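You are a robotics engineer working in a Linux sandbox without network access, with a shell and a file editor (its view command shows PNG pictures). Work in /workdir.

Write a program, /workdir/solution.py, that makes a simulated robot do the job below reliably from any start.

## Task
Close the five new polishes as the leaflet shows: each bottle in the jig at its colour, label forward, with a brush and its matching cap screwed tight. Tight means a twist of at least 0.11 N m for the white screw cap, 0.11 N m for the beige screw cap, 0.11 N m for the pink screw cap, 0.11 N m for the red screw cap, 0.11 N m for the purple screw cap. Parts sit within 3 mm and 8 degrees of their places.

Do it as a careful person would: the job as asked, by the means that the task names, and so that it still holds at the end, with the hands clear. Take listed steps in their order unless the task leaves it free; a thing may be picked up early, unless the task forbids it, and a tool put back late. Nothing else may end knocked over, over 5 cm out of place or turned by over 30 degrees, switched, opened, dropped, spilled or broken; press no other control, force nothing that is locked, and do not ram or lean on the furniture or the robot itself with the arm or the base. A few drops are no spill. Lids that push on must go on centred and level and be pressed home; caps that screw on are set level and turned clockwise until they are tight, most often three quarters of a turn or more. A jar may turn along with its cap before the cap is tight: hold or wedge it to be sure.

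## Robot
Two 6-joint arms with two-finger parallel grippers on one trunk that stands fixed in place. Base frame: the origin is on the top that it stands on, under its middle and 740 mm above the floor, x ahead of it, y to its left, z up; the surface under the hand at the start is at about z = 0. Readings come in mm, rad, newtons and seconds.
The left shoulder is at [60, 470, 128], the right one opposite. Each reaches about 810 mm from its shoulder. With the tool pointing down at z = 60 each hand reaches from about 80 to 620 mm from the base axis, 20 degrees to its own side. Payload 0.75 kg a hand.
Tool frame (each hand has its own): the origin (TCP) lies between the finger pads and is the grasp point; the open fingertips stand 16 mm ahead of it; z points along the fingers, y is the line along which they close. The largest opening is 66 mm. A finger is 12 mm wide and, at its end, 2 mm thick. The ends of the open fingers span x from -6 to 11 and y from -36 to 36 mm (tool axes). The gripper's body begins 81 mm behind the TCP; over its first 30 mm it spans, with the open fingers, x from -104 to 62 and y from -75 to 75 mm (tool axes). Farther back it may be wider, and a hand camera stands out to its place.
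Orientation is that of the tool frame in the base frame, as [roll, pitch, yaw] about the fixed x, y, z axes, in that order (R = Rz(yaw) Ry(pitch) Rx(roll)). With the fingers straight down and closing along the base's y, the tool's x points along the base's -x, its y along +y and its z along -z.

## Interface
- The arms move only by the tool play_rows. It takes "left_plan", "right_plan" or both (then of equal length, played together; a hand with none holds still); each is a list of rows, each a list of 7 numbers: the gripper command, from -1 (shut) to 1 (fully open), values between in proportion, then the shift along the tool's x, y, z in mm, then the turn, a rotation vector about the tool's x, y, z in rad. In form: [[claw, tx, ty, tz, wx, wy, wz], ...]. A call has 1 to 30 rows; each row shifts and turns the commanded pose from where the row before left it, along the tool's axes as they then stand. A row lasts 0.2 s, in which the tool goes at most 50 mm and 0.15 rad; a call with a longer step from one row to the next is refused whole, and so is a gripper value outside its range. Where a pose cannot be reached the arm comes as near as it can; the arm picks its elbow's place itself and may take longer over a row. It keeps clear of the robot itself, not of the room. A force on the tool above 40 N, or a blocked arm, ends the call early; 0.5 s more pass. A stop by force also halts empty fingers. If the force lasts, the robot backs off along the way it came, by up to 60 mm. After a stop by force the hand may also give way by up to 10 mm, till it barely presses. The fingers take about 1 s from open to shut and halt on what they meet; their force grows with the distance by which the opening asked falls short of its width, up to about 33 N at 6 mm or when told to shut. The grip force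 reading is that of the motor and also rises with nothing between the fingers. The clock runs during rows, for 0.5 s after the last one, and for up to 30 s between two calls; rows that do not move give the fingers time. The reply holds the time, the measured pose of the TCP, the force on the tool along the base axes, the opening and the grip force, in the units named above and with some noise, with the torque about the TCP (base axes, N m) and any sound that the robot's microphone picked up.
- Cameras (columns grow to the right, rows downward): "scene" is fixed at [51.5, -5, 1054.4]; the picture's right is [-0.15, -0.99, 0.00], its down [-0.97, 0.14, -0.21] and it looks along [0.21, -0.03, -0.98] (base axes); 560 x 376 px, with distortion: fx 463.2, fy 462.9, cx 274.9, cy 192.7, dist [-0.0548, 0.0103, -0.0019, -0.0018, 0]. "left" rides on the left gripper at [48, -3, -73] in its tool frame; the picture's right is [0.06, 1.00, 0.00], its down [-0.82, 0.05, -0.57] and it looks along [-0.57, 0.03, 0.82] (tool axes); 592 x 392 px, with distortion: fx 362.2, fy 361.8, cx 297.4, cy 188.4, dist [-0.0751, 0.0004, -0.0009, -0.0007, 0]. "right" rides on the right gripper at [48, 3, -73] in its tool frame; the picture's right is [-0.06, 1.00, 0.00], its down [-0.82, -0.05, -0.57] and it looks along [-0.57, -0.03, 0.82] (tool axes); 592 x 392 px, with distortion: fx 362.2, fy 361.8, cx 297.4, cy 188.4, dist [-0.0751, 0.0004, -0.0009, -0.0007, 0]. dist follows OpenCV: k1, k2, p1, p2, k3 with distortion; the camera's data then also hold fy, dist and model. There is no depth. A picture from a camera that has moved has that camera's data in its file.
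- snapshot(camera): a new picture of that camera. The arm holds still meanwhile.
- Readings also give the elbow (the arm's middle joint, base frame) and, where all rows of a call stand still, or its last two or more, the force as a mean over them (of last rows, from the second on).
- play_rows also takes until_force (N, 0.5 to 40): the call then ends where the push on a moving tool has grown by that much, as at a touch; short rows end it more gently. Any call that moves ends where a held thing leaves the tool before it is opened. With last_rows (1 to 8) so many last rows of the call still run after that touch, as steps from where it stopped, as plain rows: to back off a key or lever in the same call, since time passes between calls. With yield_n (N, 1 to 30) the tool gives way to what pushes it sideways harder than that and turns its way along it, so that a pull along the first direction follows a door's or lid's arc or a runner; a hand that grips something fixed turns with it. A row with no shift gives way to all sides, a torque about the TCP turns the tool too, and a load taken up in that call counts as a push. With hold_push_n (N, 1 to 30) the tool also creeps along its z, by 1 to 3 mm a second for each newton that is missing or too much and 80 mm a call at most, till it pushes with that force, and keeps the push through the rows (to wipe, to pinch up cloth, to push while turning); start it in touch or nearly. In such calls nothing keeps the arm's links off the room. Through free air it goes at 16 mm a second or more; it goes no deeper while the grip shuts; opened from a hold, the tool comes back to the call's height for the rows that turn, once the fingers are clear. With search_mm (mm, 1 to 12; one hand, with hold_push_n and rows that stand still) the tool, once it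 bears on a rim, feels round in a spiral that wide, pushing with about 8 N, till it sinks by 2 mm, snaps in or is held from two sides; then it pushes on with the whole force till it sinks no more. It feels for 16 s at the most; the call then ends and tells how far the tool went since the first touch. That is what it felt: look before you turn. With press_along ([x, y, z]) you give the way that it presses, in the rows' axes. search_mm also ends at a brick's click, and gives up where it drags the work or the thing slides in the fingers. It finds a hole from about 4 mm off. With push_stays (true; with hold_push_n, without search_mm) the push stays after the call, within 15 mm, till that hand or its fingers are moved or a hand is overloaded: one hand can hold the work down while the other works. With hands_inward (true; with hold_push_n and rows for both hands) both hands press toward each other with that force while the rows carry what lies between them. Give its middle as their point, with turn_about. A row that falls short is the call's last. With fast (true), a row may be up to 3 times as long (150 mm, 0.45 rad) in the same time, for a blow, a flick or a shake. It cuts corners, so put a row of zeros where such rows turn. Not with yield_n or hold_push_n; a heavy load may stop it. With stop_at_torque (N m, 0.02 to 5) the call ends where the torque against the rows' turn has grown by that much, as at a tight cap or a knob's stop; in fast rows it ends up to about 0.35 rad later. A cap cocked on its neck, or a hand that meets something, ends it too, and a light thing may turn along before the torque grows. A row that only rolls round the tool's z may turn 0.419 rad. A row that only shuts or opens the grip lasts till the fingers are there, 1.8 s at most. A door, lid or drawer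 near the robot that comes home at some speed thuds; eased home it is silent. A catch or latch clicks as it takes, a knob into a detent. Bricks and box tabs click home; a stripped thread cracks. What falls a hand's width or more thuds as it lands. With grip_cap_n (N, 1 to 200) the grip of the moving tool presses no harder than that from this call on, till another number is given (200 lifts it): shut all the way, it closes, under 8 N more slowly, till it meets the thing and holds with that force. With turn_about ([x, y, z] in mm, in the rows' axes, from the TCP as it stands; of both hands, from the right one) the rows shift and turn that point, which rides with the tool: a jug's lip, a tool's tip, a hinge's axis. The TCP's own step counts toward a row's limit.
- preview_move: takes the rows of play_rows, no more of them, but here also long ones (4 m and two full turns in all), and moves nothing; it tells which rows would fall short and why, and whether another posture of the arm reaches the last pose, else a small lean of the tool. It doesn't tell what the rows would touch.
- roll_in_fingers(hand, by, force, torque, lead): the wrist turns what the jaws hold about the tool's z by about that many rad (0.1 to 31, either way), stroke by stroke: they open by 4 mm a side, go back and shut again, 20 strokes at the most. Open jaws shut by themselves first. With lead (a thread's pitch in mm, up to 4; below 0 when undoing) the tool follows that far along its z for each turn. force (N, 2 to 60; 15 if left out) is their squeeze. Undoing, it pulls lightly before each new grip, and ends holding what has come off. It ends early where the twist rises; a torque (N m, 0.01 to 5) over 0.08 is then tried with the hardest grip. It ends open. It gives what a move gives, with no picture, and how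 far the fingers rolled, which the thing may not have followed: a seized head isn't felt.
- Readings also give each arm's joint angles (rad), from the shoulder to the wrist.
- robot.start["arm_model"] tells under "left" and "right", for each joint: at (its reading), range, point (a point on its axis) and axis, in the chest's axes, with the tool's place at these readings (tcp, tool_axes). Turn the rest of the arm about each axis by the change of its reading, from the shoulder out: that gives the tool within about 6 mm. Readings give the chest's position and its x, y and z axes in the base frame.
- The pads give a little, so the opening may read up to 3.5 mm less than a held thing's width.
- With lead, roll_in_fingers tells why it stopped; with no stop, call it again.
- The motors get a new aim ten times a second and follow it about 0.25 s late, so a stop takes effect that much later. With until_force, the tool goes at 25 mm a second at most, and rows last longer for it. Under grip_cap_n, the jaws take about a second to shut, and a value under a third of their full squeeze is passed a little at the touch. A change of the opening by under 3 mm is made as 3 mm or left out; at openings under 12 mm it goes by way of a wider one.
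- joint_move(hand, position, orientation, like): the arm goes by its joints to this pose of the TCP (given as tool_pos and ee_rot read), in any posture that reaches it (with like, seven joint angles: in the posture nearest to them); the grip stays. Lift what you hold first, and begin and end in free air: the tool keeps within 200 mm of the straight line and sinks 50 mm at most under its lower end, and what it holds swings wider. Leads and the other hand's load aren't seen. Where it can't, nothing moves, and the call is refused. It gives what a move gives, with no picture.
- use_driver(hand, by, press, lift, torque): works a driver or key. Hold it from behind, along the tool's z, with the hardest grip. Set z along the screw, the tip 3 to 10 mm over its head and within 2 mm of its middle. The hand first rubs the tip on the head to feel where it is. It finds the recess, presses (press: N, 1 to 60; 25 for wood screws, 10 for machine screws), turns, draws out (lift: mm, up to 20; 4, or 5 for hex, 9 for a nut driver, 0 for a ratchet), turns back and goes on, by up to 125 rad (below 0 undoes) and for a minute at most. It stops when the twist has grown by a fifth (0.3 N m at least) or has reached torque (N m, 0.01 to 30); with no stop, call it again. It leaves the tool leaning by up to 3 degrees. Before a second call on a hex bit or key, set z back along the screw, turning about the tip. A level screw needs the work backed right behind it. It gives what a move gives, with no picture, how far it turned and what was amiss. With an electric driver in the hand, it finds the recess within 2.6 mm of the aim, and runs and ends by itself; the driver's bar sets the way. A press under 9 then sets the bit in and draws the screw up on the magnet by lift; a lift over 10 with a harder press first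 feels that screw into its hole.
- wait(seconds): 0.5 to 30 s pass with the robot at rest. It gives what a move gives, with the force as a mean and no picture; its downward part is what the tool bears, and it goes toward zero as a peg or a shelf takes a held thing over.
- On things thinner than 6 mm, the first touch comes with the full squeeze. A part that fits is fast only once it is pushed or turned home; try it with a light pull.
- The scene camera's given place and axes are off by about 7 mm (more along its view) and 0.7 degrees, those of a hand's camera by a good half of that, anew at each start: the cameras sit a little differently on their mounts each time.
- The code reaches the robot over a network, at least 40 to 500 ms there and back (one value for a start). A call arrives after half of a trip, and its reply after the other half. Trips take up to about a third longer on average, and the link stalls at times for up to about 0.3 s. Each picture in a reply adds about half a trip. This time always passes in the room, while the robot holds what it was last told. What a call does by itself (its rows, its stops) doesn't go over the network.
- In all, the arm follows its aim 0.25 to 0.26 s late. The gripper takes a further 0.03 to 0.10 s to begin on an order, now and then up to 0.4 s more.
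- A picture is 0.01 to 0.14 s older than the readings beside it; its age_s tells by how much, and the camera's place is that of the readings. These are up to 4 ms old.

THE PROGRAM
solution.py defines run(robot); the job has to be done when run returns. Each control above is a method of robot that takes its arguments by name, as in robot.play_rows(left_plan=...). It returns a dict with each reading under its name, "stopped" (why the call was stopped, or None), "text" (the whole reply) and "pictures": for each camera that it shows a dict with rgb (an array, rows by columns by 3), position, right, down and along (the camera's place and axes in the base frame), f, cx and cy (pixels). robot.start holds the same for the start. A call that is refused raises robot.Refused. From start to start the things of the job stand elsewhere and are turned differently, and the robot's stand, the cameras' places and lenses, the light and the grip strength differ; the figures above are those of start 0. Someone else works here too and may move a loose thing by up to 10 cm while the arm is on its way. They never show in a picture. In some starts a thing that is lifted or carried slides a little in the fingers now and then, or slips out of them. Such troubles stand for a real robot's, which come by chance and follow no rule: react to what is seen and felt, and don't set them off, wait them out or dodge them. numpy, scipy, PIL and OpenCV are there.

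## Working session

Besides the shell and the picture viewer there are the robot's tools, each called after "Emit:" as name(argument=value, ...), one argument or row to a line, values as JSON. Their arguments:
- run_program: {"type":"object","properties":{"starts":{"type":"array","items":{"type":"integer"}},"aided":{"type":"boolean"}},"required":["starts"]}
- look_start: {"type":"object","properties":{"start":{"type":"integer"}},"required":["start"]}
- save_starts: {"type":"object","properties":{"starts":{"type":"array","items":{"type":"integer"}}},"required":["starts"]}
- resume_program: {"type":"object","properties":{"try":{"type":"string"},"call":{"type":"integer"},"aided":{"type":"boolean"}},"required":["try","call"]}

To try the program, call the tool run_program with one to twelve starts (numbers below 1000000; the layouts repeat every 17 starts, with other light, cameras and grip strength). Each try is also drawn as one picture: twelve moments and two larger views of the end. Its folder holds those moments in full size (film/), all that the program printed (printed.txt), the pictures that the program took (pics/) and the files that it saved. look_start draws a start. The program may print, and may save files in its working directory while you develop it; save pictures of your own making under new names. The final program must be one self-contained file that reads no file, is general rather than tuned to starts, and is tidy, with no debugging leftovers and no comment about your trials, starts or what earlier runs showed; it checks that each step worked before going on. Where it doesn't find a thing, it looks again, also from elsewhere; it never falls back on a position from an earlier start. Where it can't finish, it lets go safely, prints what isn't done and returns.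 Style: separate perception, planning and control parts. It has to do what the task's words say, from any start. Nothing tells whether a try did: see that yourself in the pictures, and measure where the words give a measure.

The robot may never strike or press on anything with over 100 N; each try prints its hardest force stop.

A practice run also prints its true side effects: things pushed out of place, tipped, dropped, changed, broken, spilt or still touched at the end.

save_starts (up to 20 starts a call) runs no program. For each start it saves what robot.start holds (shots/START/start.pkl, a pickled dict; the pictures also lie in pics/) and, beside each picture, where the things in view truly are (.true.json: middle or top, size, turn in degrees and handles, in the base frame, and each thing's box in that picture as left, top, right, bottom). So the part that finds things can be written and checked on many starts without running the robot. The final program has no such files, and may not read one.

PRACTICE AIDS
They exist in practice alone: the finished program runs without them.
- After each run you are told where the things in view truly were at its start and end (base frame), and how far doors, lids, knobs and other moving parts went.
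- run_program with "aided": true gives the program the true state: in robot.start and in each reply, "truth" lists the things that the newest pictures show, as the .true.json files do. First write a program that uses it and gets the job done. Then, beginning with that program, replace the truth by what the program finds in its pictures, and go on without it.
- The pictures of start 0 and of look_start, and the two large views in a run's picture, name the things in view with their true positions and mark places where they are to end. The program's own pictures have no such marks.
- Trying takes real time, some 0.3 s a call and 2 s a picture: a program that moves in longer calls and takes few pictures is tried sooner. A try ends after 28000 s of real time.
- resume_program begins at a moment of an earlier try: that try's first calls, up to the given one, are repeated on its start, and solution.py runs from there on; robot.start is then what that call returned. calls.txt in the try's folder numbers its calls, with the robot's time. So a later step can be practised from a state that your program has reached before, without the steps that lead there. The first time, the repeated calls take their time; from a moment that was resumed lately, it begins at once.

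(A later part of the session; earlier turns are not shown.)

```bash
cd /workdir/dev; cat src/c_vision.py
```

```text
# ======================================================================================================================
# Perception: pictures and edges
# ======================================================================================================================

# For each of COLOURS: the range of its hue in degrees, that of its strength, and its least brightness.
PALETTE = (((-95, -35), (0.022, 0.11), -0.9), ((-65, -15), (0.11, 0.5), -1.4), ((12, 29), (0.15, 0.62), -1.6),
           ((-10, 12), (0.2, 3.0), -3.0), ((29, 65), (0.12, 1.2), -3.0))


def camera_pose(picture):
    left, _, right = np.linalg.svd(np.column_stack([picture["right"], picture["down"], picture["along"]]))
    return make_pose(left @ right, picture["position"])


class View:
    """A picture of a hand camera, and the ways to measure in it."""

    DIRECTIONS, LAB_UNIT = 8, 0.01

    def __init__(self, picture, model, opening):
        self.picture, self.model, self.opening = picture, model, opening
        self.q = backward(model.hand, camera_pose(picture) @ inverse(model.mount))
        self.lab = np.round(cv2.cvtColor(self.rgb, cv2.COLOR_RGB2Lab) / self.LAB_UNIT).astype(np.int16)
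        self.update()
        self.colours = self.name_colours(self.tint())

    @property
    def rgb(self):
        return cv2.GaussianBlur(self.picture["rgb"].astype(np.float32) / 255, (0, 0), 0.6)

    def update(self):
        """Take the camera's place from the arm's latest calibration, and mask the fingers."""
        self.tool, self.pose = self.model.tool(self.q), self.model.camera(self.q)
        covered = np.zeros(self.lab.shape[:2], np.uint8)
        for side in (-1, 1):
            sections = self.project(apply(self.tool, finger_points(self.opening, side)[:-2].reshape(-1, 3)))
            for pair in zip(sections.reshape(-1, 4, 2), sections.reshape(-1, 4, 2)[1:]):
                cv2.fillConvexPoly(covered, cv2.convexHull(np.vstack(pair).astype(np.int32)), 1)
        dark = (self.lab[..., 0] < 0.5 * np.percentile(self.lab[..., 0], 85)).astype(np.uint8)
        self.free = 1 - cv2.dilate(dark & cv2.dilate(covered, np.ones((17, 17))) | cv2.erode(covered, np.ones((21, 21))),
                                   np.ones((5, 5)))

    def tint(self):
        """Each pixel's red and blue against its green, and its brightness: logarithms, zero for the bare table."""
        rgb = self.rgb
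        red, green, blue = np.moveaxis(np.log(cv2.GaussianBlur(rgb, (0, 0), 1.2) + 0.02), -1, 0)
        tint = np.stack([red - green, blue - green, green], -1)
        bright = (self.free > 0) & (rgb.max(2) < 0.97) & (green > np.percentile(green, 85) - 0.35)
        if bright.sum() > 1000:
            self.model.table_tints.append(np.median(tint[bright], 0))
        return tint - np.median(self.model.table_tints or [np.zeros(3)], 0).astype(np.float32)

    def name_colours(self, tint):
        """For each pixel, the index of its colour among COLOURS, or -1."""
        strength = np.hypot(tint[..., 0], tint[..., 1])
        hue = np.degrees(np.arctan2(tint[..., 1], tint[..., 0]))
        colours = np.full(hue.shape, -1, np.int8)
        for index, (hues, strengths, darkest) in enumerate(PALETTE):
            colours[(hue > hues[0]) & (hue <= hues[1]) & (strength > strengths[0]) & (strength <= strengths[1])
                    & (tint[..., 2] > darkest) & (self.free > 0)] = index
        return colours

    @property
    def eye(self):
        return self.pose[:3, 3]

    def hide(self, hull):
        """Leave a region of the picture out of further measurements."""
        cv2.polylines(cv2.fillConvexPoly(self.free, hull, 0), [hull], True, 0, 7)

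    def project(self, points):
        picture = self.picture
        local = (points - self.eye) @ self.pose[:3, :3]
        depth = np.maximum(local[..., Z], 1)
        x, y = (np.clip(local[..., i] / depth, -1.5, 1.5) for i in (X, Y))
        k1, k2, p1, p2, k3 = picture["dist"]
        r = np.minimum(x * x + y * y, 2)
        radial = 1 + r * (k1 + r * (k2 + r * k3))
        return np.stack([picture["f"] * (x * radial + 2 * p1 * x * y + p2 * (r + 2 * x * x)) + picture["cx"],
                         picture["fy"] * (y * radial + p1 * (r + 2 * y * y) + 2 * p2 * x * y) + picture["cy"]], -1)

    def on_level(self, pixels, z):
        """Where the rays of these pixels meet the height z."""
        picture = self.picture
        matrix = np.array([[picture["f"], 0, picture["cx"]], [0, picture["fy"], picture["cy"]], [0, 0, 1]])
        flat = cv2.undistortPoints(np.reshape(pixels, (-1, 1, 2)).astype(float), matrix, np.array(picture["dist"], float))
        rays = np.c_[flat[:, 0], np.ones(len(flat))] @ self.pose[:3, :3].T
        return self.eye + rays * ((z - self.pose[Z, 3]) / np.minimum(rays[:, Z], -0.05))[:, None]

    def scale(self, points):
        """Pixels for each mm at these points."""
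        return self.picture["f"] / np.maximum((points - self.eye) @ self.pose[:3, Z], 1)

    @staticmethod
    def sample(image, pixels, mode=cv2.INTER_LINEAR):
        rows = pixels.reshape(len(pixels), -1, 2).astype(np.float32)
        return cv2.remap(image, rows, None, mode).reshape(pixels.shape[:-1] + image.shape[2:])

    def shows(self, points):
        """Which points lie in the picture, clear of the fingers."""
        return self.sample(self.free, self.project(points), cv2.INTER_NEAREST) > 0

    def colour_at(self, points):
        return self.sample(self.colours + 1, self.project(points), cv2.INTER_NEAREST) - 1

    def nearest_edges(self, points, tangents, spread):
        """For edge samples: their pixels and normals, the way to the edges near them, their weight, and which show."""
        pixels = self.project(points)
        along = unit(self.project(points + 0.1 * tangents) - pixels)
        across = along[:, ::-1] * [-1, 1]
        reach = np.ceil(2.5 * spread + 2)
        steps = np.arange(-reach, reach + 0.01, 0.5)
        lines = (pixels[:, None] + steps[:, None] * across[:, None]).astype(np.float32)
        strips = [lines + (side * along[:, None]).astype(np.float32) for side in (-1.5, 0, 1.5)]
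        profile = sum(self.sample(self.lab, strip).astype(np.float32) for strip in strips)
        clear = sum(self.sample(self.free, strip, cv2.INTER_NEAREST) for strip in strips) == 3
        slope = np.sqrt((profile[:, 2:] - profile[:, :-2]) ** 2 @ np.float32([1, 1.7, 1.7])) * self.LAB_UNIT / 3
        before, peak, after = slope[:, :-2], slope[:, 1:-1], slope[:, 2:]
        offsets = steps[2:-2] + 0.25 * (before - after) / np.minimum(before - 2 * peak + after, -1e-6)
        shown = clear[:, len(steps) // 2]
        is_edge = (peak > before) & (peak >= after) & clear[:, :-4] & clear[:, 4:] & shown[:, None]
        weights = is_edge * (peak ** 2 / (peak ** 2 + 2.5 ** 2)) ** 2 * np.exp(-0.5 * np.minimum((offsets / spread) ** 2, 50))
        total = weights.sum(1)
        return pixels, across, (weights * offsets).sum(1) / (total + 1e-9), total / (total + 0.15), shown

    @functools.lru_cache(maxsize=8)
    def edge_map(self, tolerance):
        """For each edge direction and pixel, how surely (in per cent) such an edge lies near, less the clutter."""
        gx, gy = (cv2.Sobel(self.lab, cv2.CV_32F, *order, scale=self.LAB_UNIT / 8) for order in ((1, 0), (0, 1)))
        tensor = ((gx + 1j * gy) ** 2).sum(2)
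        strength = np.abs(tensor) / (np.abs(tensor) + 2.5 ** 2) * cv2.erode(self.free, np.ones((3, 3)))
        angle, maps = np.angle(-tensor), []
        for k in range(self.DIRECTIONS):
            agree = np.maximum(np.cos(angle - 2 * np.pi * k / self.DIRECTIONS), 0) ** 2
            wide = cv2.dilate(cv2.blur(strength * agree, (2, 2)), np.ones((tolerance | 1,) * 2))
            maps.append(cv2.GaussianBlur(wide, (0, 0), tolerance / 3))
        clutter = 0.7 * cv2.GaussianBlur(np.mean(maps, 0), (0, 0), 2 + tolerance)
        return np.array([np.round(100 * (one - clutter)).astype(np.int8) for one in maps])


def edge_scores(views, outline, poses, tolerance, unseen=0.15):
    """How well each pose puts the outline on edges of the pictures: quick and coarse, for searching."""
    total, count = np.zeros(len(poses)), np.zeros(len(poses))
    for view in views:
        index, sample = np.nonzero(facing(outline, apply(inverse(poses), view.eye)[:, 0]))
        points = apply(poses, outline[:, POINT])[index, sample]
        pixels = view.project(points)
        along = view.project(apply(poses, outline[:, POINT] + outline[:, TANGENT])[index, sample]) - pixels
        direction = np.round(bearing(along) / np.pi * View.DIRECTIONS).astype(int) % View.DIRECTIONS
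        u, v = np.round(pixels).astype(int).T
        inside = (u >= 0) & (v >= 0) & (u < view.free.shape[1]) & (v < view.free.shape[0])
        u, v = u * inside, v * inside
        shown = inside & (view.free[v, u] > 0)
        total += np.bincount(index, shown * view.edge_map(tolerance)[direction, v, u] / 100, len(poses))
        count += np.bincount(index, shown, len(poses))
    return total / (count + unseen * len(outline))


def trust(spread, axes=np.eye(3)):
    """Information matrix of a guess, from its spreads along and (in degrees) about the given axes."""
    both = np.kron(np.eye(2), axes)
    return both @ np.diag(1 / np.r_[spread[:3], np.radians(spread[3:])] ** 2) @ both.T


@dataclass
class Fit:
    pose: np.ndarray
    information: np.ndarray     # what the pictures alone tell about the pose
    quality: float              # the share of the visible outline that lies on edges
    shown: float                # the share of the outline that is in view


def fit_outline(views, outline, guess, prior, spreads=(5, 3, 2, 1.3, 1)):
    """Move a guessed pose until the outline lies on the pictures' edges, looking ever more narrowly (in pixels)."""
    pose = guess
    for spread in np.repeat(spreads, 3):
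        information, pull, weights, facing_count = np.zeros((6, 6)), np.zeros(6), [np.zeros(0)], 1e-9
        for view in views:
            samples = outline[facing(outline, apply(inverse(pose), view.eye)[0])]
            if len(samples):
                points = apply(pose, samples[:, POINT])
                pixels, across, way, weight, shown = view.nearest_edges(points, samples[:, TANGENT] @ pose[:3, :3].T, spread)
                slide = np.stack([((view.project(points + 0.05 * e) - pixels) * across).sum(1) / 0.05 for e in np.eye(3)], 1)
                effect = np.c_[slide, np.cross(points - pose[:3, 3], slide)] / (2 * spread)
                information += (effect.T * weight) @ effect
                pull += (effect.T * weight) @ way / (2 * spread)
                weights.append(weight[shown])
                facing_count += len(samples)
        pose = nudge(pose, np.linalg.solve(information + prior, pull - prior @ gap(pose, guess)))
    weights = np.concatenate(weights)
    return Fit(pose, information, weights.sum() / (len(weights) + 1e-9), len(weights) / facing_count)
```

```bash
cd /workdir/dev; cat src/d_things.py
```

```text
# ======================================================================================================================
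# Perception: finding the things
# ======================================================================================================================

def blobs(view, mask, z, least, most):
    """Middles, at the height z, of the mask's patches whose area in square mm lies within the bounds."""
    mask = cv2.medianBlur(mask.astype(np.uint8) & view.free, 3)
    _, _, stats, middles = cv2.connectedComponentsWithStats(cv2.morphologyEx(mask, cv2.MORPH_CLOSE, np.ones((5, 5))))
    points = view.on_level(np.nan_to_num(middles), z)[1:]
    area = stats[1:, cv2.CC_STAT_AREA] / view.scale(points) ** 2
    return points[(area > least) & (area < most)]


def colour_scores(views, points, poses, colour):
    """For each pose, the share of these points that show in this colour (one index for all, or one for each)."""
    placed = apply(poses, points)
    agree = sum((view.colour_at(placed) == colour).sum(1) for view in views)
    return agree / (sum(view.shows(placed).sum(1) for view in views) + 0.2 * len(points))


def row_poses(points, places):
    """Level poses that put two neighbours in a row of places on two of the points."""
    pitch = np.linalg.norm(places[1] - places[0])
    return [shift(*(a + b)[:2] / 2) @ turn(Z, bearing(b - a)) @ shift(*-(p + q)[:2] / 2)
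            for a, b in itertools.permutations(points, 2) if abs(np.linalg.norm(b - a) / pitch - 1) < 0.15
            for p, q in zip(places, places[1:])]


def on_table(slide, spin):
    """The prior for a thing that is known to lie flat at its height."""
    return trust([slide, slide, 0.3, 0.1, 0.1, spin])


def find_jig(view, near=None):
    """The jig in one picture, by its row of coloured dots, trusting the camera's place only roughly."""
    guesses = row_poses(blobs(view, view.colours > WHITE, DOTS[0, Z], 30, 300), DOTS) + ([] if near is None else [near])
    if not guesses:
        return None
    dots, colours = np.vstack([circle(3, 0, 4) + dot for dot in DOTS[1:]]), np.repeat(np.arange(1, 5), 4)
    scores = edge_scores([view], JIG[::2], np.array(guesses), 7) + colour_scores([view], dots, np.array(guesses), colours)
    fits = [fit_outline([view], JIG, guesses[i], trust([12, 12, 12, 3, 3, 4]), (7, 5, 3, 2, 1.3, 1))
            for i in np.argsort(-scores)[:3]]
    fits = [fit for fit in fits if fit.quality > 0.6 and fit.shown > 0.35
            and colour_scores([view], dots, fit.pose[None], colours)[0] > 0.4]
    return max(fits, key=lambda fit: fit.quality * (fit.shown + 1), default=None)


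def calibrate(sightings, jig):
    """Set the arms' errors so that all sightings (view, jig in the camera's frame, information) agree; return the jig."""
    models = list({view.model: None for view, _, _ in sightings})
    size = len(ArmModel.SPREAD)
    jitter = np.diag([0.35, 0.35, 0.45, 0.002, 0.002, 0.002]) ** 2
    roots = np.array([np.linalg.cholesky(np.linalg.inv(np.linalg.inv(information + 1e-6 * np.eye(6)) + jitter)).T
                      for _, _, information in sightings])
    q, seen = np.array([view.q for view, _, _ in sightings]), np.array([local for _, local, _ in sightings])

    def level(x):
        return shift(*x[-3:-1]) @ turn(Z, x[-1] / 100)

    def misfits(x):
        cameras = np.zeros_like(seen)
        for i, model in enumerate(models):
            model.set_errors(x[i * size:(i + 1) * size] * ArmModel.SPREAD)
            own = np.array([view.model is model for view, _, _ in sightings])
            cameras[own] = model.camera(q[own])
        return np.einsum("nij,nj->ni", roots, gap(cameras @ seen, level(x)))

    def residuals(x):
        misfit = misfits(x)
        softened = misfit / (1 + (misfit ** 2).sum(1, keepdims=True) / 25) ** 0.35
        return np.r_[softened.ravel(), x[:-3]]

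    start = np.r_[np.concatenate([model.errors / ArmModel.SPREAD for model in models]), jig[:2, 3], 100 * bearing(jig[:3, X])]
    solution = least_squares(residuals, start, max_nfev=30).x
    return level(solution), np.linalg.norm(misfits(solution), axis=1)


def find_leaflet(views):
    """The leaflet, by its cream sheet and its frames; it may stand anywhere ahead and face the robot more or less."""
    sheet = apply(SHEET, np.column_stack(grid(np.linspace(-195, 195, 14), np.linspace(-145, 40, 8), [0])))
    around = np.column_stack(grid(np.linspace(-240, 240, 13), [-15], [0]))
    around = np.vstack([around, apply(SHEET, np.column_stack(grid([-225, 225], np.linspace(-140, 0, 4), [0])))])
    best = shift(450) @ turn(Z, -np.pi / 2)
    for reach, angle, count in ((np.array([180, 300]), 0.7, 15), (np.array([30, 45]), 0.1, 9), (np.array([9, 12]), 0.03, 7)):
        x, y, yaw = grid(*(np.linspace(-r, r, count) for r in (*reach, angle)))
        poses = shift(x, y) @ best @ turn(Z, yaw)
        placed = apply(poses, np.vstack([sheet, around]))
        cream = sum(view.shows(placed) * ((view.colour_at(placed) == WHITE) - 0.5) for view in views)
        scores = cream @ np.r_[np.ones(len(sheet)), np.full(len(around), -2.0)]
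        best = poses[np.argmax(scores)]
    poses = fit_outline(views, LEAFLET, best, on_table(10, 3), (7, 4, 2)).pose @ shift(np.arange(-90, 91, 4))
    fit = fit_outline(views, LEAFLET, poses[np.argmax(edge_scores(views, LEAFLET, poses, 7))], on_table(10, 3), (4, 2))
    return fit.pose if colour_scores(views, sheet, fit.pose[None], WHITE)[0] > 0.4 else None


def find_rack(views):
    """The black rack, by the row of bright brush heads on it."""
    guesses, heads = [], HOLES + [0, 0, 47]
    for view in views:
        spots = cv2.morphologyEx(np.log(view.rgb[..., 1] + 0.02), cv2.MORPH_TOPHAT, np.ones((35, 35))) > 0.55
        guesses += row_poses(blobs(view, spots & (view.colours <= WHITE), heads[0, Z], 50, 300), heads)
    if not guesses:
        return None
    views = sorted(views, key=lambda view: -view.shows(np.array(guesses)[:, :3, 3]).mean())[:8]
    scores = edge_scores(views, RACK[::2], np.array(guesses), 7, unseen=1.0)
    fits = [fit_outline(views, RACK, guesses[i], on_table(6, 3), (5, 3, 1.5)) for i in np.argsort(-scores)[:3]]
    best = max(fits, key=lambda fit: fit.quality)
    return best.pose if best.quality > 0.4 else None


@dataclass(eq=False)
class Part:
    """A bottle, brush or cap, and what is known of it."""
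    kind: Kind
    colour: int
    pose: np.ndarray = None                     # None while it has not been found
    last: np.ndarray = None                     # where it was last seen, while it is missing
    sunk: float = -1.0                          # up to this height it is hidden in what holds it
    oriented: bool = False                      # whether its label's side, or its mouth's end, is known
    views: list = field(default_factory=list)   # close views of it where it is now
    pocket: int = None                          # where it has been set in
    tight: bool = False

    def __str__(self):
        return "brush" if self.kind is BRUSHES else f"{COLOURS[self.colour]} {self.kind.name}"

    @property
    def middle(self):
        return (self.pose @ self.kind.middle)[:3, 3]

    @property
    def outline(self):
        return self.kind.outline[self.kind.outline[:, Z] > self.sunk]


def silhouette(view, part, pose):
    return cv2.convexHull(view.project(apply(pose, part.outline[::3, POINT])).astype(np.int32))


def cover(view, part, pose):
    """The part's silhouette in pixels that show, the share of them in its colour, and that share just around it."""
    hull, pace = silhouette(view, part, pose), int(np.clip(2 * view.scale(pose[:3, 3]), 2, 10))
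    inside, near, far = (np.zeros(view.free.shape, np.uint8) for _ in range(3))
    for mask, width in ((inside, 1), (near, 2 * pace), (far, 5 * pace)):
        cv2.polylines(cv2.fillConvexPoly(mask, hull, 1), [hull], True, 1, width)
    inside, ring, match = (inside & view.free) > 0, (far & ~near & view.free) > 0, view.colours == part.colour
    return inside.sum(), (match & inside).sum() / (inside.sum() + 1), (match & ring).sum() / (ring.sum() + 1)


def likeness(views, part, fit):
    """How much the pictures look like the part at the fitted pose: near 1 for the part itself, under 0.5 for none."""
    if part.kind is BRUSHES:
        return (fit.quality + 0.15) * min(1.0, fit.shown / 0.4)
    area, fill, spill = np.array([cover(view, part, fit.pose) for view in views]).T
    fill, spill = (area @ share / (area.sum() + 1) for share in (fill, spill))
    return (fit.quality + 0.3 * fill - spill * (part.sunk < 0)) * min(1.0, fill / 0.25, fit.shown / 0.4)


def best_views(views, point, count):
    """The sharpest few views that show the neighbourhood of a point."""
    around = point + circle(14, 0, 8)
    worth = [view.shows(around).mean() ** 3 * view.scale(point) for view in views]
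    return [views[i] for i in np.argsort(worth)[::-1][:count] if worth[i] > 0.1]


def fit_about(views, part, pose, height, prior, spreads):
    """Fit a part, the prior applying to the point at this height on its axis."""
    centred = part.outline - np.r_[0, 0, height, np.zeros(10)]
    fit = fit_outline(views, centred, pose @ shift(z=height), prior, spreads)
    fit.pose = fit.pose @ shift(z=-height)
    return fit


def is_upright(pose):
    return abs(pose[Z, Z]) > 0.95


def refit(views, part, pose, slide=3.0, tilt=0.2):
    """A resting part's pose near the given one, and its likeness. One that lies does not roll."""
    kind = part.kind
    spins = [tilt, tilt, 8 if kind.square else 0.2] if is_upright(pose) else [8, 0.3 if kind.square else 5, 0.2]
    prior = trust([slide] * 3 + spins, pose[:3, :3])
    prior[Z, Z] += 1 / 1.5 ** 2
    fit = fit_about(views, part, pose, (max(part.sunk, 0) + kind.height) / 2, prior, (3, 2, 1.3, 1))
    return fit.pose, likeness(views, part, fit)


def rest_poses(kind, point):
    """For each way in which a part may rest on the table or a board, its poses with the middle about above the point."""
    for (tilt, height), level in itertools.product(kind.rests, (0.0, BOARD_TOP)):
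        span = 2 * np.pi if tilt else np.pi / 2 if kind.square else 0.1
        x, y, yaw = grid(np.arange(-9, 10, 3), np.arange(-9, 10, 3), np.arange(0, span, np.pi / 12))
        middles = shift(point[X] + x, point[Y] + y, level + height) @ turn(Z, yaw) @ turn(Y, np.radians(tilt))
        yield middles @ inverse(kind.middle)


def fit_part(views, part, point):
    """The best pose for a part that rests near the point, and its likeness."""
    views = best_views(views, point, 4)
    if not views:
        return None, 0.0
    guesses = []
    for poses in rest_poses(part.kind, point):
        colouring = colour_scores(views, part.kind.core, poses, part.colour)
        keep = np.argsort(-colouring)[:max(49, len(poses) // 4)]
        scores = edge_scores(views, part.outline[::3], poses[keep], 3) + 0.3 * colouring[keep]
        guesses.append((scores.max(), poses[keep[np.argmax(scores)]]))
    guesses.sort(key=lambda guess: -guess[0])
    return max((refit(views, part, pose) for _, pose in guesses[:4]), key=lambda found: found[1])


def colour_spots(views, colour):
    """Places where patches of this colour and of a part's size show."""
    points = [point for view in views for point in blobs(view, view.colours == colour, 20.0, 170, 2600)]
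    spots = []
    for point in points:
        if all(np.linalg.norm(point - spot) > 14 for spot in spots):
            spots.append(np.median([other for other in points if np.linalg.norm(other - point) < 14], 0))
    return spots


def fit_held(view, part, hold):
    """The pose in the tool frame of a part that was held like this, its likeness, and whether it has slid."""
    height = part.kind.pinches[0][0]
    prior = trust([1.0, 0.5, 1.0, 0.3, 0.7, 0.3], view.tool[:3, :3])
    pinch = hold @ shift(z=height)
    x, z, pitch = grid(np.arange(-6, 6.1, 1.0), np.arange(-6, 10.1, 1.0), np.radians(np.arange(-30, 30.1, 2.5)))
    slid = view.tool @ shift(x + pinch[X, 3], pinch[Y, 3], z + pinch[Z, 3]) @ turn(Y, pitch) @ make_pose(hold[:3, :3], [0, 0, 0])
    slid = slid @ shift(z=-height)
    scores = edge_scores([view], part.outline[::4], slid, 3)
    kept, *others = (fit_about([view], part, guess, height, prior, (4, 3, 2, 1.3))
                     for guess in [view.tool @ hold, *slid[np.argsort(-scores)[:3]]])
    best = max(others, key=lambda fit: fit.quality)
    say('     alt',round(kept.quality,2),round(best.quality,2),(gap(inverse(view.tool)@best.pose@shift(z=height),pinch)*[1,1,1,57,57,57])[[0,2,4]])
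    fit = best if best.quality > kept.quality + 0.2 else kept
    return inverse(view.tool) @ fit.pose, likeness([view], part, fit), fit is best


def unhidden(eye, points, obstacles):
    """Whether no obstacle lies between the eye and any of the points."""
    rays = points[:, None] + unit(eye - points)[:, None] * np.arange(4, 110, 4)[:, None]
    return all(distance(rays, obstacle).min() > 0 for obstacle in obstacles)


def sharpness(eye, face):
    """Pixels for each mm, about, of a flat face (a pose with z pointing out of it) where it is most foreshortened."""
    way = eye - face[:3, 3]
    return 362 * (way @ face[:3, Z]) / (way ** 2).sum(-1)


def label_evidence(view, face):
    """Above zero where a bottle's face shows a bright label with a dark line of text, below zero where it is blank."""
    def detail(image):
        return cv2.GaussianBlur(image, (0, 0), 1.2) - cv2.GaussianBlur(image, (0, 0), 5)

    x, y = np.meshgrid(np.arange(-15, 15.1, 0.5), np.arange(16, -18.1, -0.5))
    label = sum(shade * ((np.abs(x) < half_x) & (np.abs(y - row) < half_y)) for shade, half_x, half_y, row in LABEL_PRINT)
    label = detail(cv2.GaussianBlur(label.astype(np.float32), (0, 0), 1))
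    pixels = view.project(apply(face, np.c_[x.ravel(), y.ravel(), 0 * x.ravel()])).reshape(*x.shape, 2)
    seen = detail(np.log(view.sample(view.rgb, pixels)[..., 0] + 0.02))
    match = sum(cv2.matchTemplate(seen[top - 6:bottom + 6, left - 4:right + 4], label[top:bottom, left:right],
                                  cv2.TM_CCOEFF_NORMED) for top, bottom, left, right in ((12, 55, 6, 55), (22, 43, 12, 49)))
    return (match.max() / 2 - 0.57) / 0.1


def mouth_evidence(view, face):
    """Above zero where a cap's end shows a dark hole, below zero where it is closed."""
    def light(*radii):
        points = apply(face, np.vstack([circle(radius, 0) for radius in radii]))
        return np.median(np.log(view.sample(view.rgb, view.project(points)).sum(1) + 0.03))

    return (light(8.3, 9) - light(1.5, 3, 4.5) - 0.22) / 0.1


def telling_faces(part):
    """The poses that a part might have for all that its outline tells, each with the face that would then be marked."""
    if part.kind is BOTTLES:
        return [(pose, pose @ LABEL) for pose in part.pose @ turn(Z, np.arange(4) * np.pi / 2)]
    return [(pose, pose @ turn(X, np.pi)) for pose in (part.pose, part.pose @ shift(z=CAPS.height) @ turn(Y, np.pi))]


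def legibility(part, eye, face, obstacles):
    """From 0 to 1, how well the mark on a face can be made out from there."""
    least = 0.4 if part.kind is BOTTLES else 0.25
    share = np.clip((sharpness(eye, face) - least) / 0.3, 0, 1)
    return share if share > 0 and unhidden(eye, apply(face, rectangle(7, 6, 0)), obstacles) else 0.0


def face_evidence(part, views, obstacles):
    """For each telling face, what the views say for (+) or against (-) its bearing the label or the mouth."""
    read = label_evidence if part.kind is BOTTLES else mouth_evidence
    evidence = []
    for _, face in telling_faces(part):
        weights = [(view, legibility(part, view.eye, face, obstacles)) for view in views
                   if view.shows(apply(face, rectangle(12, 11, 0, 5))).all()]
        evidence.append(sum(weight * np.clip(read(view, face), -1.6, 1.6) for view, weight in weights if weight))
    return np.clip(evidence, -2, 3)
```

```bash
cd /workdir/dev; cat src/e_space.py src/f_plan.py
```

```text
# ======================================================================================================================
# Planning: room to move
# ======================================================================================================================

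def spheres(radius, xs, ys, zs):
    return np.column_stack(grid(xs, ys, zs, [radius]))


def finger_points(opening, side, step=5.0):
    """Points along the four long edges of one finger, in the tool frame, section by section."""
    zs = np.r_[np.arange(FINGER[0, 0], -10, -step), np.arange(-10, FINGER[-1, 0] - 1, -2 * step)]
    x0, x1, inner, outer = (np.interp(-zs, -FINGER[:, 0], FINGER[:, i]) for i in range(1, 5))
    return np.stack([np.c_[x, side * (opening / 2 + y), zs] for x in (x0, x1) for y in (inner, outer)], 1)


def hand_spheres(opening):
    """The gripper as spheres (x, y, z, radius) in the tool frame; the bulky parts carry a safety margin."""
    edges = np.vstack([finger_points(opening, side) for side in (-1, 1)])
    fingers = np.vstack([edges.reshape(-1, 3), ((edges[:, :2] + edges[:, 2:]) / 2).reshape(-1, 3)])
    return np.vstack([
        np.c_[fingers, np.clip(-0.06 * fingers[:, Z], 0, 3)],
        spheres(19, [-19, 13], np.linspace(-62, 62, 7), [-87]),                # rail
        spheres(14, [32, 48], [0], [-78]),                                     # camera
        spheres(16, [-96], [-14, 14], [-104, -118]),                           # box on the back of the hand
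        spheres(18, [-74, -50], [-12, 12], [-120]),
        spheres(48, [0], [0], [-140, -170, -200])])                            # wrist


def box(pose, size, centre=(0, 0, 0), rounding=0.0):
    """An obstacle: a box about a centre in the frame pose, its upright edges rounded."""
    return inverse(pose @ shift(*centre)), np.array(size) / 2 - [rounding, rounding, 0], rounding


def column(x, y, radius, height):
    return box(shift(x, y), (2 * radius, 2 * radius, 2 * height), rounding=radius)


def distance(points, obstacle):
    to_box, half, rounding = obstacle
    excess = np.abs(points @ to_box[:3, :3].T + to_box[:3, 3]) - half
    flat = np.hypot(np.maximum(excess[..., X], 0), np.maximum(excess[..., Y], 0))
    flat += np.minimum(np.maximum(excess[..., X], excess[..., Y]), 0) - rounding
    height = excess[..., Z]
    return np.hypot(np.maximum(flat, 0), np.maximum(height, 0)) + np.minimum(np.maximum(flat, height), 0)


def clearance(model, tools, body, obstacles, enough=20.0):
    """For each tool pose, the least distance of the body's spheres and the forearm from table and obstacles.

    It is negative for a pose that the arm cannot take.
    """
    q = model.joints(tools)
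    result = np.full(len(tools), -99.0)
    reached = joint_room(q) > 0
    if reached.any():
        forearm = spheres(42, [0], [0], np.linspace(0, FOREARM - 40, 6))
        points = np.concatenate([apply(tools[reached], body[:, :3]),
                                 apply(model.links(q[reached])[0], forearm[:, :3])], 1)
        radii = np.r_[body[:, 3], forearm[:, 3]]
        room = np.minimum((points[..., Z] - radii).min(1), enough)
        middle = points.mean(0)
        scatter = np.linalg.norm(points - middle, axis=2).max(0) + radii
        for obstacle in obstacles:
            near = distance(middle, obstacle) < scatter + enough
            if near.any():
                room = np.minimum(room, (distance(points[:, near], obstacle) - radii[near]).min(1))
        result[reached] = room
    return result


def line(start, goal, step):
    """Poses after start on the straight way to goal."""
    change = gap(goal, start)
    count = int(max(1, np.ceil(np.linalg.norm(change[:3]) / step), np.ceil(np.linalg.norm(change[3:]) / 0.1)))
    return np.array([nudge(start, change * (i + 1) / count) for i in range(count)])


def sweep(model, start, goal, step):
    """Poses after start on the way to goal along which every joint turns evenly."""
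    a, b = model.joints(start), model.joints(goal)
    if np.isnan(a + b).any():
        return goal[None]
    fine = model.tool(np.linspace(a, b, 21))
    change = gap(fine[1:], fine[:-1])
    pace = np.maximum(np.linalg.norm(change[:, :3], axis=1) / step, np.linalg.norm(change[:, 3:], axis=1) / 0.12)
    return model.tool(np.linspace(a, b, int(np.ceil(20 * pace.max() + 1e-6)) + 1)[1:])


def route(model, start, goal, body, obstacles, step=35.0):
    """A free way between two tool poses, as low and direct as it can be; None if there is none."""
    def lifted(pose, height, inward):
        back = inward * unit((SHOULDER[model.hand] - pose[:3, 3]) * [1, 1, 0])
        return shift(*back[:2], max(0.0, height - pose[Z, 3])) @ pose

    needed = min(10.0, clearance(model, np.array([start, goal]), body, obstacles).min() - 1)
    for inward, height in itertools.product((0, 50, 120), (0, 110, 140, 170, 210, 260)):
        def way(pace):
            first, second = lifted(start, height, inward), lifted(goal, height, inward)
            legs = [line(start, first, pace), sweep(model, first, second, pace), line(second, goal, pace)]
            ends = [start, first, second]
            return np.concatenate([leg for leg, end in zip(legs, ends) if not np.allclose(leg[-1], end)] or legs[:1])

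        if clearance(model, way(10.0), body, obstacles).min() > max(needed, -20):
            return way(step)
    return None


def viewpoints(model, target, headings, leans, ranges, row=-0.12):
    """Tool poses from which the camera sees the target from a distance, a little above the picture's middle."""
    heading, lean, far = grid(headings, leans, ranges)
    seen = apply(model.lens, far[:, None] * unit(np.array([0, row, 1.0])))
    return shift(*target) @ attitude(heading, lean) @ shift(*-seen.T)


# ======================================================================================================================
# Planning: the scene, grips and moves
# ======================================================================================================================

TIP, PAD = FINGER[0, 0], 3.2    # z of the fingertips and x of their middle, in the tool frame
LEEWAY = 9.0                    # how much wider than a part the fingers open
STANDOFF = 45.0                 # how far above a grip the hand arrives and leaves
BASES = {hand: column(*SHOULDER[hand][:2], 110, 82) for hand in HANDS}
ROBOT = [column(0, 0, 50, 50), column(0, 0, 40, 100), column(0, 0, 21, 1100), *BASES.values(),
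         *(column(*SHOULDER[hand][:2], 55, 180) for hand in HANDS)]


class Scene:
    """Where the things are, as far as that is known."""

    def __init__(self):
        self.jig = self.rack = self.leaflet = None
        self.mapped = False
        self.bottles, self.caps = ([Part(kind, colour) for colour in range(5)] for kind in (BOTTLES, CAPS))
        self.brushes = [Part(BRUSHES, WHITE, oriented=True) for _ in range(5)]
        self.no_room = []       # ground that is not bare table

    @property
    def parts(self):
        return self.bottles + self.brushes + self.caps

    def seat(self, kind, pocket):
        """The pose of a part that has been set in its place."""
        return self.jig @ shift(*POCKETS[pocket, :2], kind.seat)

    def furniture(self):
        stand = box(shift(400) @ turn(Z, -np.pi / 2) @ turn(X, np.radians(54)), (700, 340, 200), (0, 170, -100))
        if self.leaflet is not None:
            stand = box(self.leaflet @ SHEET, (*SHEET_SIZE + [30, 10], 200), (0, 0, -95))
        right_end = -530 if self.rack is None else self.rack[Y, 3] - 355
        things = ROBOT + [stand, box(shift(690, right_end - 200), (1000, 400, 2000)), box(shift(y=805), (2000, 400, 2000))]
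        if self.jig is not None:
            things.append(box(self.jig, JIG_SIZE, (0, 0, JIG_SIZE[Z] / 2)))
        if self.rack is not None:
            things.append(box(self.rack, RACK_SIZE, (0, 0, RACK_SIZE[Z] / 2)))
            things.append(box(self.rack, BOARD_SIZE * [1, 1, 2], BOARD_MIDDLE, 10))
        return things

    def bodies(self, *left_out):
        return [box(part.pose, (2 * half, 2 * half, top - foot), (0, 0, (foot + top) / 2), min(half, 4.5 if half == 14 else half))
                for part in self.parts if part.pose is not None and part not in left_out
                for half, foot, top in part.kind.sections]

    def obstacles(self, *left_out):
        """All that a hand must keep clear of; until the parts have been mapped, that is all the space they could fill."""
        unknown = [] if self.mapped else [box(shift(), (1200, 1400, 140))]
        return self.furniture() + self.bodies(*left_out) + unknown

    def is_open_ground(self, point):
        """Whether a part could lie there: on the table, and not in the robot or behind the leaflet's foot."""
        along, behind, _ = apply(inverse(self.leaflet), point)[0]
        return (point[X] > -60 and abs(point[Y]) < 620 and not (behind > -8 and abs(along) < 260 + behind / 2)
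                and min(distance(point, obstacle) for obstacle in ROBOT) > 0)

    def free_spots(self, part, count=6):
        """Well spread places on the bare table with the most room around them."""
        points = np.column_stack(grid(np.arange(90, 400, 20), np.arange(-380, 381, 20), [2.0]))
        room = np.min([distance(points, obstacle) for obstacle in self.obstacles(part) + self.no_room], 0)
        worth = np.minimum(room, 75) - 0.03 * np.abs(points[:, Y]) - 0.03 * np.abs(points[:, X] - 230)
        spots = []
        for i in np.argsort(-worth):
            if room[i] > 32 and self.is_open_ground(points[i]) and all(np.linalg.norm(points[i] - s) > 90 for s in spots):
                spots.append(points[i])
        return spots[:count]


def held_spheres(kind, hold):
    """A held part as spheres in the tool frame."""
    rows = [[0, 0, z, half * (1.25 if half == 14 else 1)] for half, foot, top in kind.sections
            for z in np.linspace(foot + 0.7 * half, top - 0.7 * half, 4)]
    return np.c_[apply(hold, np.array(rows)[:, :3]), np.array(rows)[:, 3]]


def grips(kind):
    """Tool poses in a part's frame, and how much each is disliked."""
    side, lean, choice = grid(np.arange(4 if kind.square else 1) * np.pi / 2, np.radians(kind.leans), range(len(kind.pinches)))
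    height, depth = np.array(kind.pinches)[choice].T
    blind = np.clip(-lean, 0, 0.4)      # leaning this way, the camera sees little of the part's lower end
    return shift(z=height) @ attitude(side, lean) @ shift(-PAD, 0, depth - TIP), 0.35 * choice + blind * (1 if kind is BRUSHES else 0.1)


def twins(kind, pose):
    """The poses that come to the same; for a part that lies, only those that let the fingers close about level."""
    if kind.square:
        return pose[None]
    if is_upright(pose):
        return pose @ turn(Z, np.arange(0, 6.28, np.pi / 12))
    return pose @ turn(Z, np.add(*grid([0, np.pi], np.radians([0, -12, 12, -24, 24]))))


def ease(model, tools, kind, obstacles):
    """How easily an arm works at these tool poses and on the way down to them: up to 3, or -inf where it cannot."""
    flat = tools.reshape(-1, 4, 4)
    body = hand_spheres(kind.width + LEEWAY)
    result = np.full(len(flat), -np.inf)
    room = np.min([joint_room(model.joints(shift(z=height) @ flat)) for height in (0, STANDOFF + 10)], 0)
    able = np.flatnonzero((room > 0.07) & (apply(flat, body[-20:, :3])[..., Z].min(1) > 15))
    low = clearance(model, flat[able], body, obstacles, 4)
    able, low = able[low > 0.8], low[low > 0.8]
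    above = np.min([clearance(model, shift(z=height) @ flat[able], body, obstacles, 8) for height in (8, 22, STANDOFF)], 0)
    value = np.minimum(low / 3, 1) + above / 8 + np.minimum(room[able] / 0.3, 1)
    lean = np.arccos(np.clip(-flat[able, Z, Z], -1, 1))
    value -= 0.6 * lean + 1.5 * np.maximum(lean - 0.9, 0) + 1.5 * np.abs(flat[able, Z, Y])
    from_base = (distance(apply(flat[able], body[:, :3]), BASES[model.hand]) - body[:, 3]).min(1, initial=18)
    value -= (18 - from_base) / 12
    for mishap in model.mishaps:
        value -= np.exp(-((gap(flat[able], mishap) / [25, 25, 25, 0.3, 0.3, 0.3]) ** 2).sum(1))
    result[able] = np.where(above > 0.8, value, -np.inf)
    return result.reshape(tools.shape[:-2])


@dataclass
class Move:
    """One hand takes a part with this grip (its pose in the part's frame) and sets it at the goal."""
    model: ArmModel
    part: Part
    grip: np.ndarray
    goal: np.ndarray
    final: bool     # False where the part is only laid down, to be taken anew
    worth: float


class Planner:
    """Finds how a part gets to its goal: in one move or, where no grip suits both ends, by way of the table."""

    def __init__(self, models, scene, part):
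        self.models, self.scene, self.part = models, scene, part
        self.grips, self.dislike = grips(part.kind)
        self.obstacles = scene.obstacles(part)
        lowest = apply(part.pose, part.kind.outline[:, POINT])[:, Z].min()
        if BOARD_TOP / 2 < lowest < 1.5 * BOARD_TOP and part.kind is not CAPS and part.sunk < 0:
            self.obstacles.append(column(*part.middle[:2], 45, BOARD_TOP))
        self.taking = {model: self.rate(model, part.pose) for model in models}

    def rate(self, model, pose, among=None):
        """The ease of each grip (columns) on each twin (rows) of a pose; only grips among the given ones are rated."""
        poses = twins(self.part.kind, pose)
        among = np.ones(len(self.grips), bool) if among is None else among
        result = np.full((len(poses), len(self.grips)), -np.inf)
        result[:, among] = ease(model, poses[:, None] @ self.grips[among], self.part.kind, self.obstacles)
        return result

    def worth(self, first, second):
        first, second = first.max(0), second.max(0)
        return 0.6 * np.minimum(first, second) + 0.2 * (first + second) - self.dislike

    def move(self, goal, final=True):
        """The best single move to the goal, or None."""
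        moves = []
        for model, taking in self.taking.items():
            worth = self.worth(taking, self.rate(model, goal, np.isfinite(taking.max(0))))
            best = np.argmax(worth)
            if np.isfinite(worth[best]):
                twin = twins(self.part.kind, self.part.pose)[np.argmax(taking[:, best])]
                moves.append(Move(model, self.part, inverse(self.part.pose) @ twin @ self.grips[best], goal, final, worth[best]))
        return max(moves, key=lambda move: move.worth, default=None)

    def detour(self, goal):
        """The best move to a place on the table from which another leads to the goal, or None."""
        setting = {model: self.rate(model, goal) for model in self.models}
        best, most = None, -np.inf
        for rest in table_rests(self.scene, self.part):
            onward = max(self.worth(self.rate(model, rest, np.isfinite(there.max(0))), there).max()
                         for model, there in setting.items())
            move = self.move(rest, final=False) if onward > most else None
            if move and min(move.worth, onward) > most:
                best, most = move, min(move.worth, onward)
        return best


def table_rests(scene, part):
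    """Poses in which a part may be put down on the bare table."""
    for spot, (tilt, height) in itertools.product(scene.free_spots(part), part.kind.rests[:1 if part.kind.square else 2]):
        for yaw in np.arange(0, 6.28, np.pi / 6) if tilt or part.kind.square else [0.0]:
            yield shift(*spot[:2], height) @ turn(Z, yaw) @ turn(Y, np.radians(tilt)) @ inverse(part.kind.middle)


def screwing_sweep(model, cap, obstacles):
    """An upright tool pose on the cap and the widest turn of the wrist that is free from there; None if none is."""
    q = model.joints(cap @ shift(z=CAPS.height - 5) @ attitude(0.0, 0.0))
    if np.isnan(q).any():
        return None, 0.0
    angles = np.linspace(-2.8, 2.8, 57)
    tools = model.tool(np.c_[np.tile(q[:5], (len(angles), 1)), angles])
    body = hand_spheres(CAPS.width + LEEWAY + 2)
    free = np.min([clearance(model, shift(z=height) @ tools, body, obstacles) for height in (-7, 0, 25)], 0) > 3
    runs = [list(run) for is_free, run in itertools.groupby(range(len(angles)), lambda i: free[i]) if is_free]
    if not runs:
        return None, 0.0
    run = max(runs, key=len)
    return tools[run[0]], angles[run[-1]] - angles[run[0]]
```

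```bash
cd /workdir/dev; cat build.sh devlog.py lib.py show.sh t51.py t52.py exp2.py; ls; ls /workdir /workdir/runs 2>/dev/null; df -h /workdir | tail -1
```

```text
cd /workdir/dev; cat src/[a-z]_*.py devlog.py > ../solution.py; python -m pyflakes ../solution.py 2>/dev/null; python -c "compile(open('/workdir/solution.py').read(),'s','exec')"; wc -l ../solution.py


import pickle as _pk, time as _tm
_N=[0]; _OUT=open('out.txt','w'); _LOGF=open('log.pkl','wb'); _TRUTH={}
np.set_printoptions(precision=2,suppress=True,linewidth=200,legacy='1.25')
def say(*a): print(f'[{_N[0]-1}]',*a,file=_OUT,flush=True)
def _log(n,k,r):
    r=dict(r); r['pictures']={c:{**p,'rgb':cv2.imencode('.png',p['rgb'])[1]} for c,p in r.get('pictures',{}).items()}
    _pk.dump((n,k,r),_LOGF); _LOGF.flush(); _N[0]+=1
    if 'truth' in r: _TRUTH['last']=r['truth']
class _Spy:
    def __init__(s,r): s.r=r; s.start=r.start; s.Refused=r.Refused; _log('start',{},r.start)
    def __getattr__(s,n):
        f=getattr(s.r,n)
        def g(**k):
            r=f(**k); _log(n,k,r)
            if r.get('stopped') or 'sound' in r.get('text',''): say('   !!',str(r.get('stopped'))[:75],[l for l in r['text'].split('\n') if 'sound' in l])
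            return r
        return g
_run=run
def run(robot):
    t=_tm.process_time()
    try: _run(_Spy(robot))
    except Exception:
        import traceback; say(traceback.format_exc()); raise
    finally:
        import resource; say('cpu',_tm.process_time()-t,'MB',resource.getrusage(0).ru_maxrss//1024)
import glob,pickle,os,sys,time
_src=''.join(open(f).read() for f in sorted(glob.glob('/workdir/dev/src/[a-z]_*.py')) if 'shapes0' not in f)
exec(compile(_src,'sol','exec'))
open('/tmp/sol','w').write(_src)
from mont import mont
np.set_printoptions(precision=2,suppress=True,linewidth=200)
RUNS=['012_start0','012_start15']+[f'013_start{s}' for s in (1,2,4,5,7,9,11,12,13,14,16)]
def rpose(r,h): return make_pose(Rotation.from_euler('xyz',r[h+'_ee_rot']).as_matrix(),r[h+'_tool_pos'])
def say(*a): print(*a)
def dec(p): return p if p['rgb'].ndim==3 else {**p,'rgb':cv2.imdecode(p['rgb'],1)}
def logof(run):
    f=open(f'/workdir/runs/{run}/log.pkl','rb'); L=[]
    try:
        while True: L.append(pickle.load(f))
    except (EOFError,pickle.UnpicklingError): pass
    return L[0] if isinstance(L[0],list) else L
def outof(run): return open(f'/workdir/runs/{run}/out.txt').read()
def calof(run):
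    import ast,re
    return {h:np.array(e) for h,e in ast.literal_eval(re.findall(r'CAL (.*)',outof(run))[-1]).items()}
class Run:
    def __init__(s,run):
        s.name=run; s.L=logof(run); st=s.L[0][2]; s.out=outof(run)
        s.M={h:ArmModel(h,inverse(rpose(st,h))@camera_pose(st['pictures'][h])) for h in HANDS}
        for h,e in calof(run).items(): s.M[h].set_errors(e)
        s.snaps=[i for i,(n,k,r) in enumerate(s.L) if n=='snapshot']
        for i in s.snaps[:36:3]: s.view(i)
        import re
        m=re.search(r'MAP jig \[(.*?)\] (\S+)',s.out); s.jig=shift(*map(float,m.group(1).split()))@turn(Z,np.radians(float(m.group(2))))
    def view(s,i):
        h=s.L[i][1]['camera']; last=next(r for n,k,r in s.L[i::-1] if 'left_opening' in r)
        v=View(dec(s.L[i][2]['pictures'][h]),s.M[h],last[h+'_opening']); v.call=i; v.truth=s.L[i][2].get('truth'); return v
def load(run,cal=True):
    L=logof(run); s=L[0][2]
    M={h:ArmModel(h,inverse(rpose(s,h))@camera_pose(s['pictures'][h])) for h in HANDS}; V=[]; truth={}
    if cal and os.path.exists(f'/workdir/dev/cal/{run}.pkl'):
        for h,e in pickle.load(open(f'/workdir/dev/cal/{run}.pkl','rb')).items(): M[h].set_errors(e)
    for i,(n,k,r) in enumerate(L):
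        if 'left_tool_pos' in r: last=r
        for t in r.get('truth',[]): truth[t['name']+(str(t['centre']) if 'brush' in t['name'] else '')]=t
        if n=='snapshot':
            for h,p in r['pictures'].items():
                if h!='scene': v=View(dec(p),M[h],last[h+'_opening']); v.tag=r.get('tag'); v.truth=r.get('truth'); v.call=i; V.append(v)
    return M,V,truth
def tpose(t,z=None): return shift(t['centre'][0],t['centre'][1],t['foot_top_z'][0] if z is None else z)@turn(Z,np.radians(t['yaw']))
def crop(v,p,half,size=260,outline=None,pose=None,gamma=1,col=(0,255,0)):
    c=v.project(np.array(p,float)); s=size/(2*half*v.scale(np.array(p,float)))
    A=np.array([[s,0,size/2-s*c[0]],[0,s,size/2-s*c[1]]]); im=cv2.warpAffine(v.picture['rgb'][...,::-1],A,(size,size),flags=cv2.INTER_CUBIC)
    if gamma!=1: im=(255*(im/255.)**gamma).astype(np.uint8)
    if outline is not None:
        S=outline[facing(outline,apply(inverse(pose),v.pose[:3,3])[0])]
        for u in v.project(apply(pose,S[:,POINT]))*s+A[:,2]: cv2.circle(im,tuple(np.round(u).astype(int)),0 if size<400 else 1,col,-1)
    return im
# show.sh run from to
awk -v a=$2 -v b=$3 '{n=substr($1,2)+0} n>=a&&n<=b' /workdir/runs/$1/out.txt | sed 's/\[[-0-9., e]\{60,\}.*$//' | cut -c1-${4:-170}
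from lib import *
import sys
# t51 run calls... : montage of snapshots
L=logof(sys.argv[1]); ims=[]
for i in map(int,sys.argv[2:]):
    while L[i][0]!='snapshot': i+=1
    p=list(L[i][2]['pictures'].values())[0]
    im=dec(p)['rgb'][...,::-1].copy(); cv2.putText(im,str(i),(5,20),0,0.7,(0,255,0),2); ims.append(im)
while len(ims)%3: ims.append(0*ims[0])
cv2.imwrite('a.png',np.vstack([np.hstack(ims[j:j+3]) for j in range(0,len(ims),3)]))
from lib import *
import sys
def track(run,h,L=None):
    L=L or logof(run); C=rpose(L[0][2],h); out=[]
    for i,(n,k,r) in enumerate(L):
        if n!='play_rows': continue
        rows=k.get(h+'_plan'); 
        if rows is None: continue
        path=[backward(h,C)]
        for row in rows:
            C=C@make_pose(Rotation.from_rotvec(row[4:]).as_matrix(),row[1:4]); path.append(backward(h,C))
        P=rpose(r,h); st=bool(r['stopped']) or 'out of reach' in r['text']
        if st: C=P
        out.append(dict(i=i,aim=backward(h,C),path=np.array(path),q=backward(h,P),n=len(rows),st=st,P=P,C=C,F=r.get(h+'_mean force',r[h+'_force']),op=r[h+'_opening']))
    return out
if __name__=='__main__':
    T=track(sys.argv[1],sys.argv[2]); a,b=map(int,sys.argv[3:5]); np.set_printoptions(precision=1,floatmode='fixed',formatter={'float':lambda x:f'{x:6.1f}'})
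    for p,t in zip(T,T[1:]):
        if a<=t['i']<=b: print(t['i'],t['n'],'da',1e3*(t['aim']-p['aim'])[:5],'dq',1e3*(t['q']-p['q'])[:5],'lead',1e3*(t['aim']-t['q'])[:5],'Fz',t['F'][2])


import os as _os
_START=int(_os.getcwd().split('start')[-1])
def _drops(robot,place_bottles):
    rng=np.random.default_rng(_START)
    job=Job(robot); sc=job.scene; job.watch.map_scene(); H=job.handling
    todo=[]
    if place_bottles:
        for pocket in job.pockets("left"):
            bottle = sc.bottles[pocket]
            job.persist(lambda: job.bring([bottle], pocket), lambda: bottle.pocket is not None)
    else: todo+=[(b,i) for i,b in enumerate(sc.bottles)]
    todo+=[(b,i) for i,b in enumerate(sc.brushes)]+[(b,i) for i,b in enumerate(sc.caps)][:4]
    for part,pocket in todo:
        try:
            job.watch.study(part); mv=job.plan([part],pocket); H.take(mv); arm=H.arm; kind=part.kind
            goals=twins(kind,mv.goal); worth=ease(arm.model,goals@inverse(H.hold),kind,sc.obstacles()); goal=goals[np.argmax(worth)]
            body=np.vstack([hand_spheres(arm.opening),held_spheres(kind,H.hold)])
            path=route(arm.model,arm.pose,shift(z=max(STANDOFF,kind.entry+14))@goal@inverse(H.hold),body,sc.obstacles())
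            n=int(rng.integers(1,len(path)+1))
            if n>2: arm.follow(path[:n-2],rest=0)
            arm.width=kind.width+6; arm.follow(path[max(n-2,0):n],rest=4); H.part=None
            p=arm.pose[:3,3]; say('DROP',part,n,len(path),p); H.recover()
            name='polish brush' if kind is BRUSHES else COLOURS[part.colour]+(' bottle' if kind is BOTTLES else ' screw')
            known=[o.middle for o in sc.parts if o.pose is not None]
            c=None
            for dx,dy in ((0,0),(80,0),(-80,0),(0,90),(0,-90),(-160,0)):
                job.robot.overview(p*[1,1,0]+[dx,dy,0],far=260)
                ts=[t for t in _TRUTH['last'] if name in t['name'] and (kind is not BRUSHES or all(np.linalg.norm(np.array(t['centre'])-k)>14 for k in known))]
                if ts: t=min(ts,key=lambda t:np.linalg.norm(t['centre']-p)); c=np.array(t['centre']); break
            if c is None: say('NOT SEEN'); continue
            say('FELL',part,t)
            part.pose=shift(*c)@turn(Y,np.radians(t.get('tilt',0)))@inverse(kind.middle); part.oriented=True; part.views=[]
            for k in range(3):
                v=job.watch.close_view(part)
                if v: part.views.append(v); say('CLOSE',part)
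            part.views=[]; part.pocket=9
        except Setback as s:
            say('SETBACK',s); H.recover()
            if H.part is not None: H.arm.jaws(40); H.part=None
_plain=_run
def _run(robot):
    if _START>=1000: _drops(robot,_START>=2000)
    else: _plain(robot)
a.png
b.png
base0.py
base1.py
build.sh
cal
cal_saved.py
col.pkl
ctl1.py
devlog.py
e1.py
e2.py
e3.py
e4.py
e5.py
e6.py
ends.pkl
eng.py
exp1.py
exp2.py
faces.pkl
geo.py
lib.py
m0.png
m1.png
mont.py
parts.pkl
plot.py
show.sh
sight.pkl
src
src_017
t1.py
t10.py
t11.py
t12.py
t13.py
t14.py
t15.py
t16.py
t17.py
t18.py
t19.py
t2.py
t20.py
t21.py
t22.py
t23.py
t24.py
t25.py
t26.py
t27.py
t28.py
t29.py
t3.py
t30.py
t31.py
t32.py
t33.py
t34.py
t35.py
t36.py
t37.py
t38.py
t39.py
t4.py
t40.py
t41.py
t42.py
t43.py
t44.py
t45.py
t46.py
t47.py
t48.py
t49.py
t5.py
t50.py
t51.py
t52.py
t6.py
t7.py
t8.py
t9.py
truths.pkl
/workdir:
dev
pics
runs
shots
solution.py
start0

/workdir/runs:
002_start1
003_start0
004_start0
004_start5
004_start9
005_start0
006_start0
007_start0
008_start0
009_start0
010_start0
011_start0
012_start0
012_start15
013_start1
013_start11
013_start12
013_start13
013_start14
013_start16
013_start2
013_start4
013_start5
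013_start7
013_start9
014_start0
014_start5
015_start0
015_start1
016_start0
017_start0
017_start5
018_start1
018_start1000
018_start1002
018_start2
018_start2001
018_start2002
018_start3
018_start4
018_start6
018_start7
018_start9
/dev/vda        252G  4.2G   77G   6% /
```

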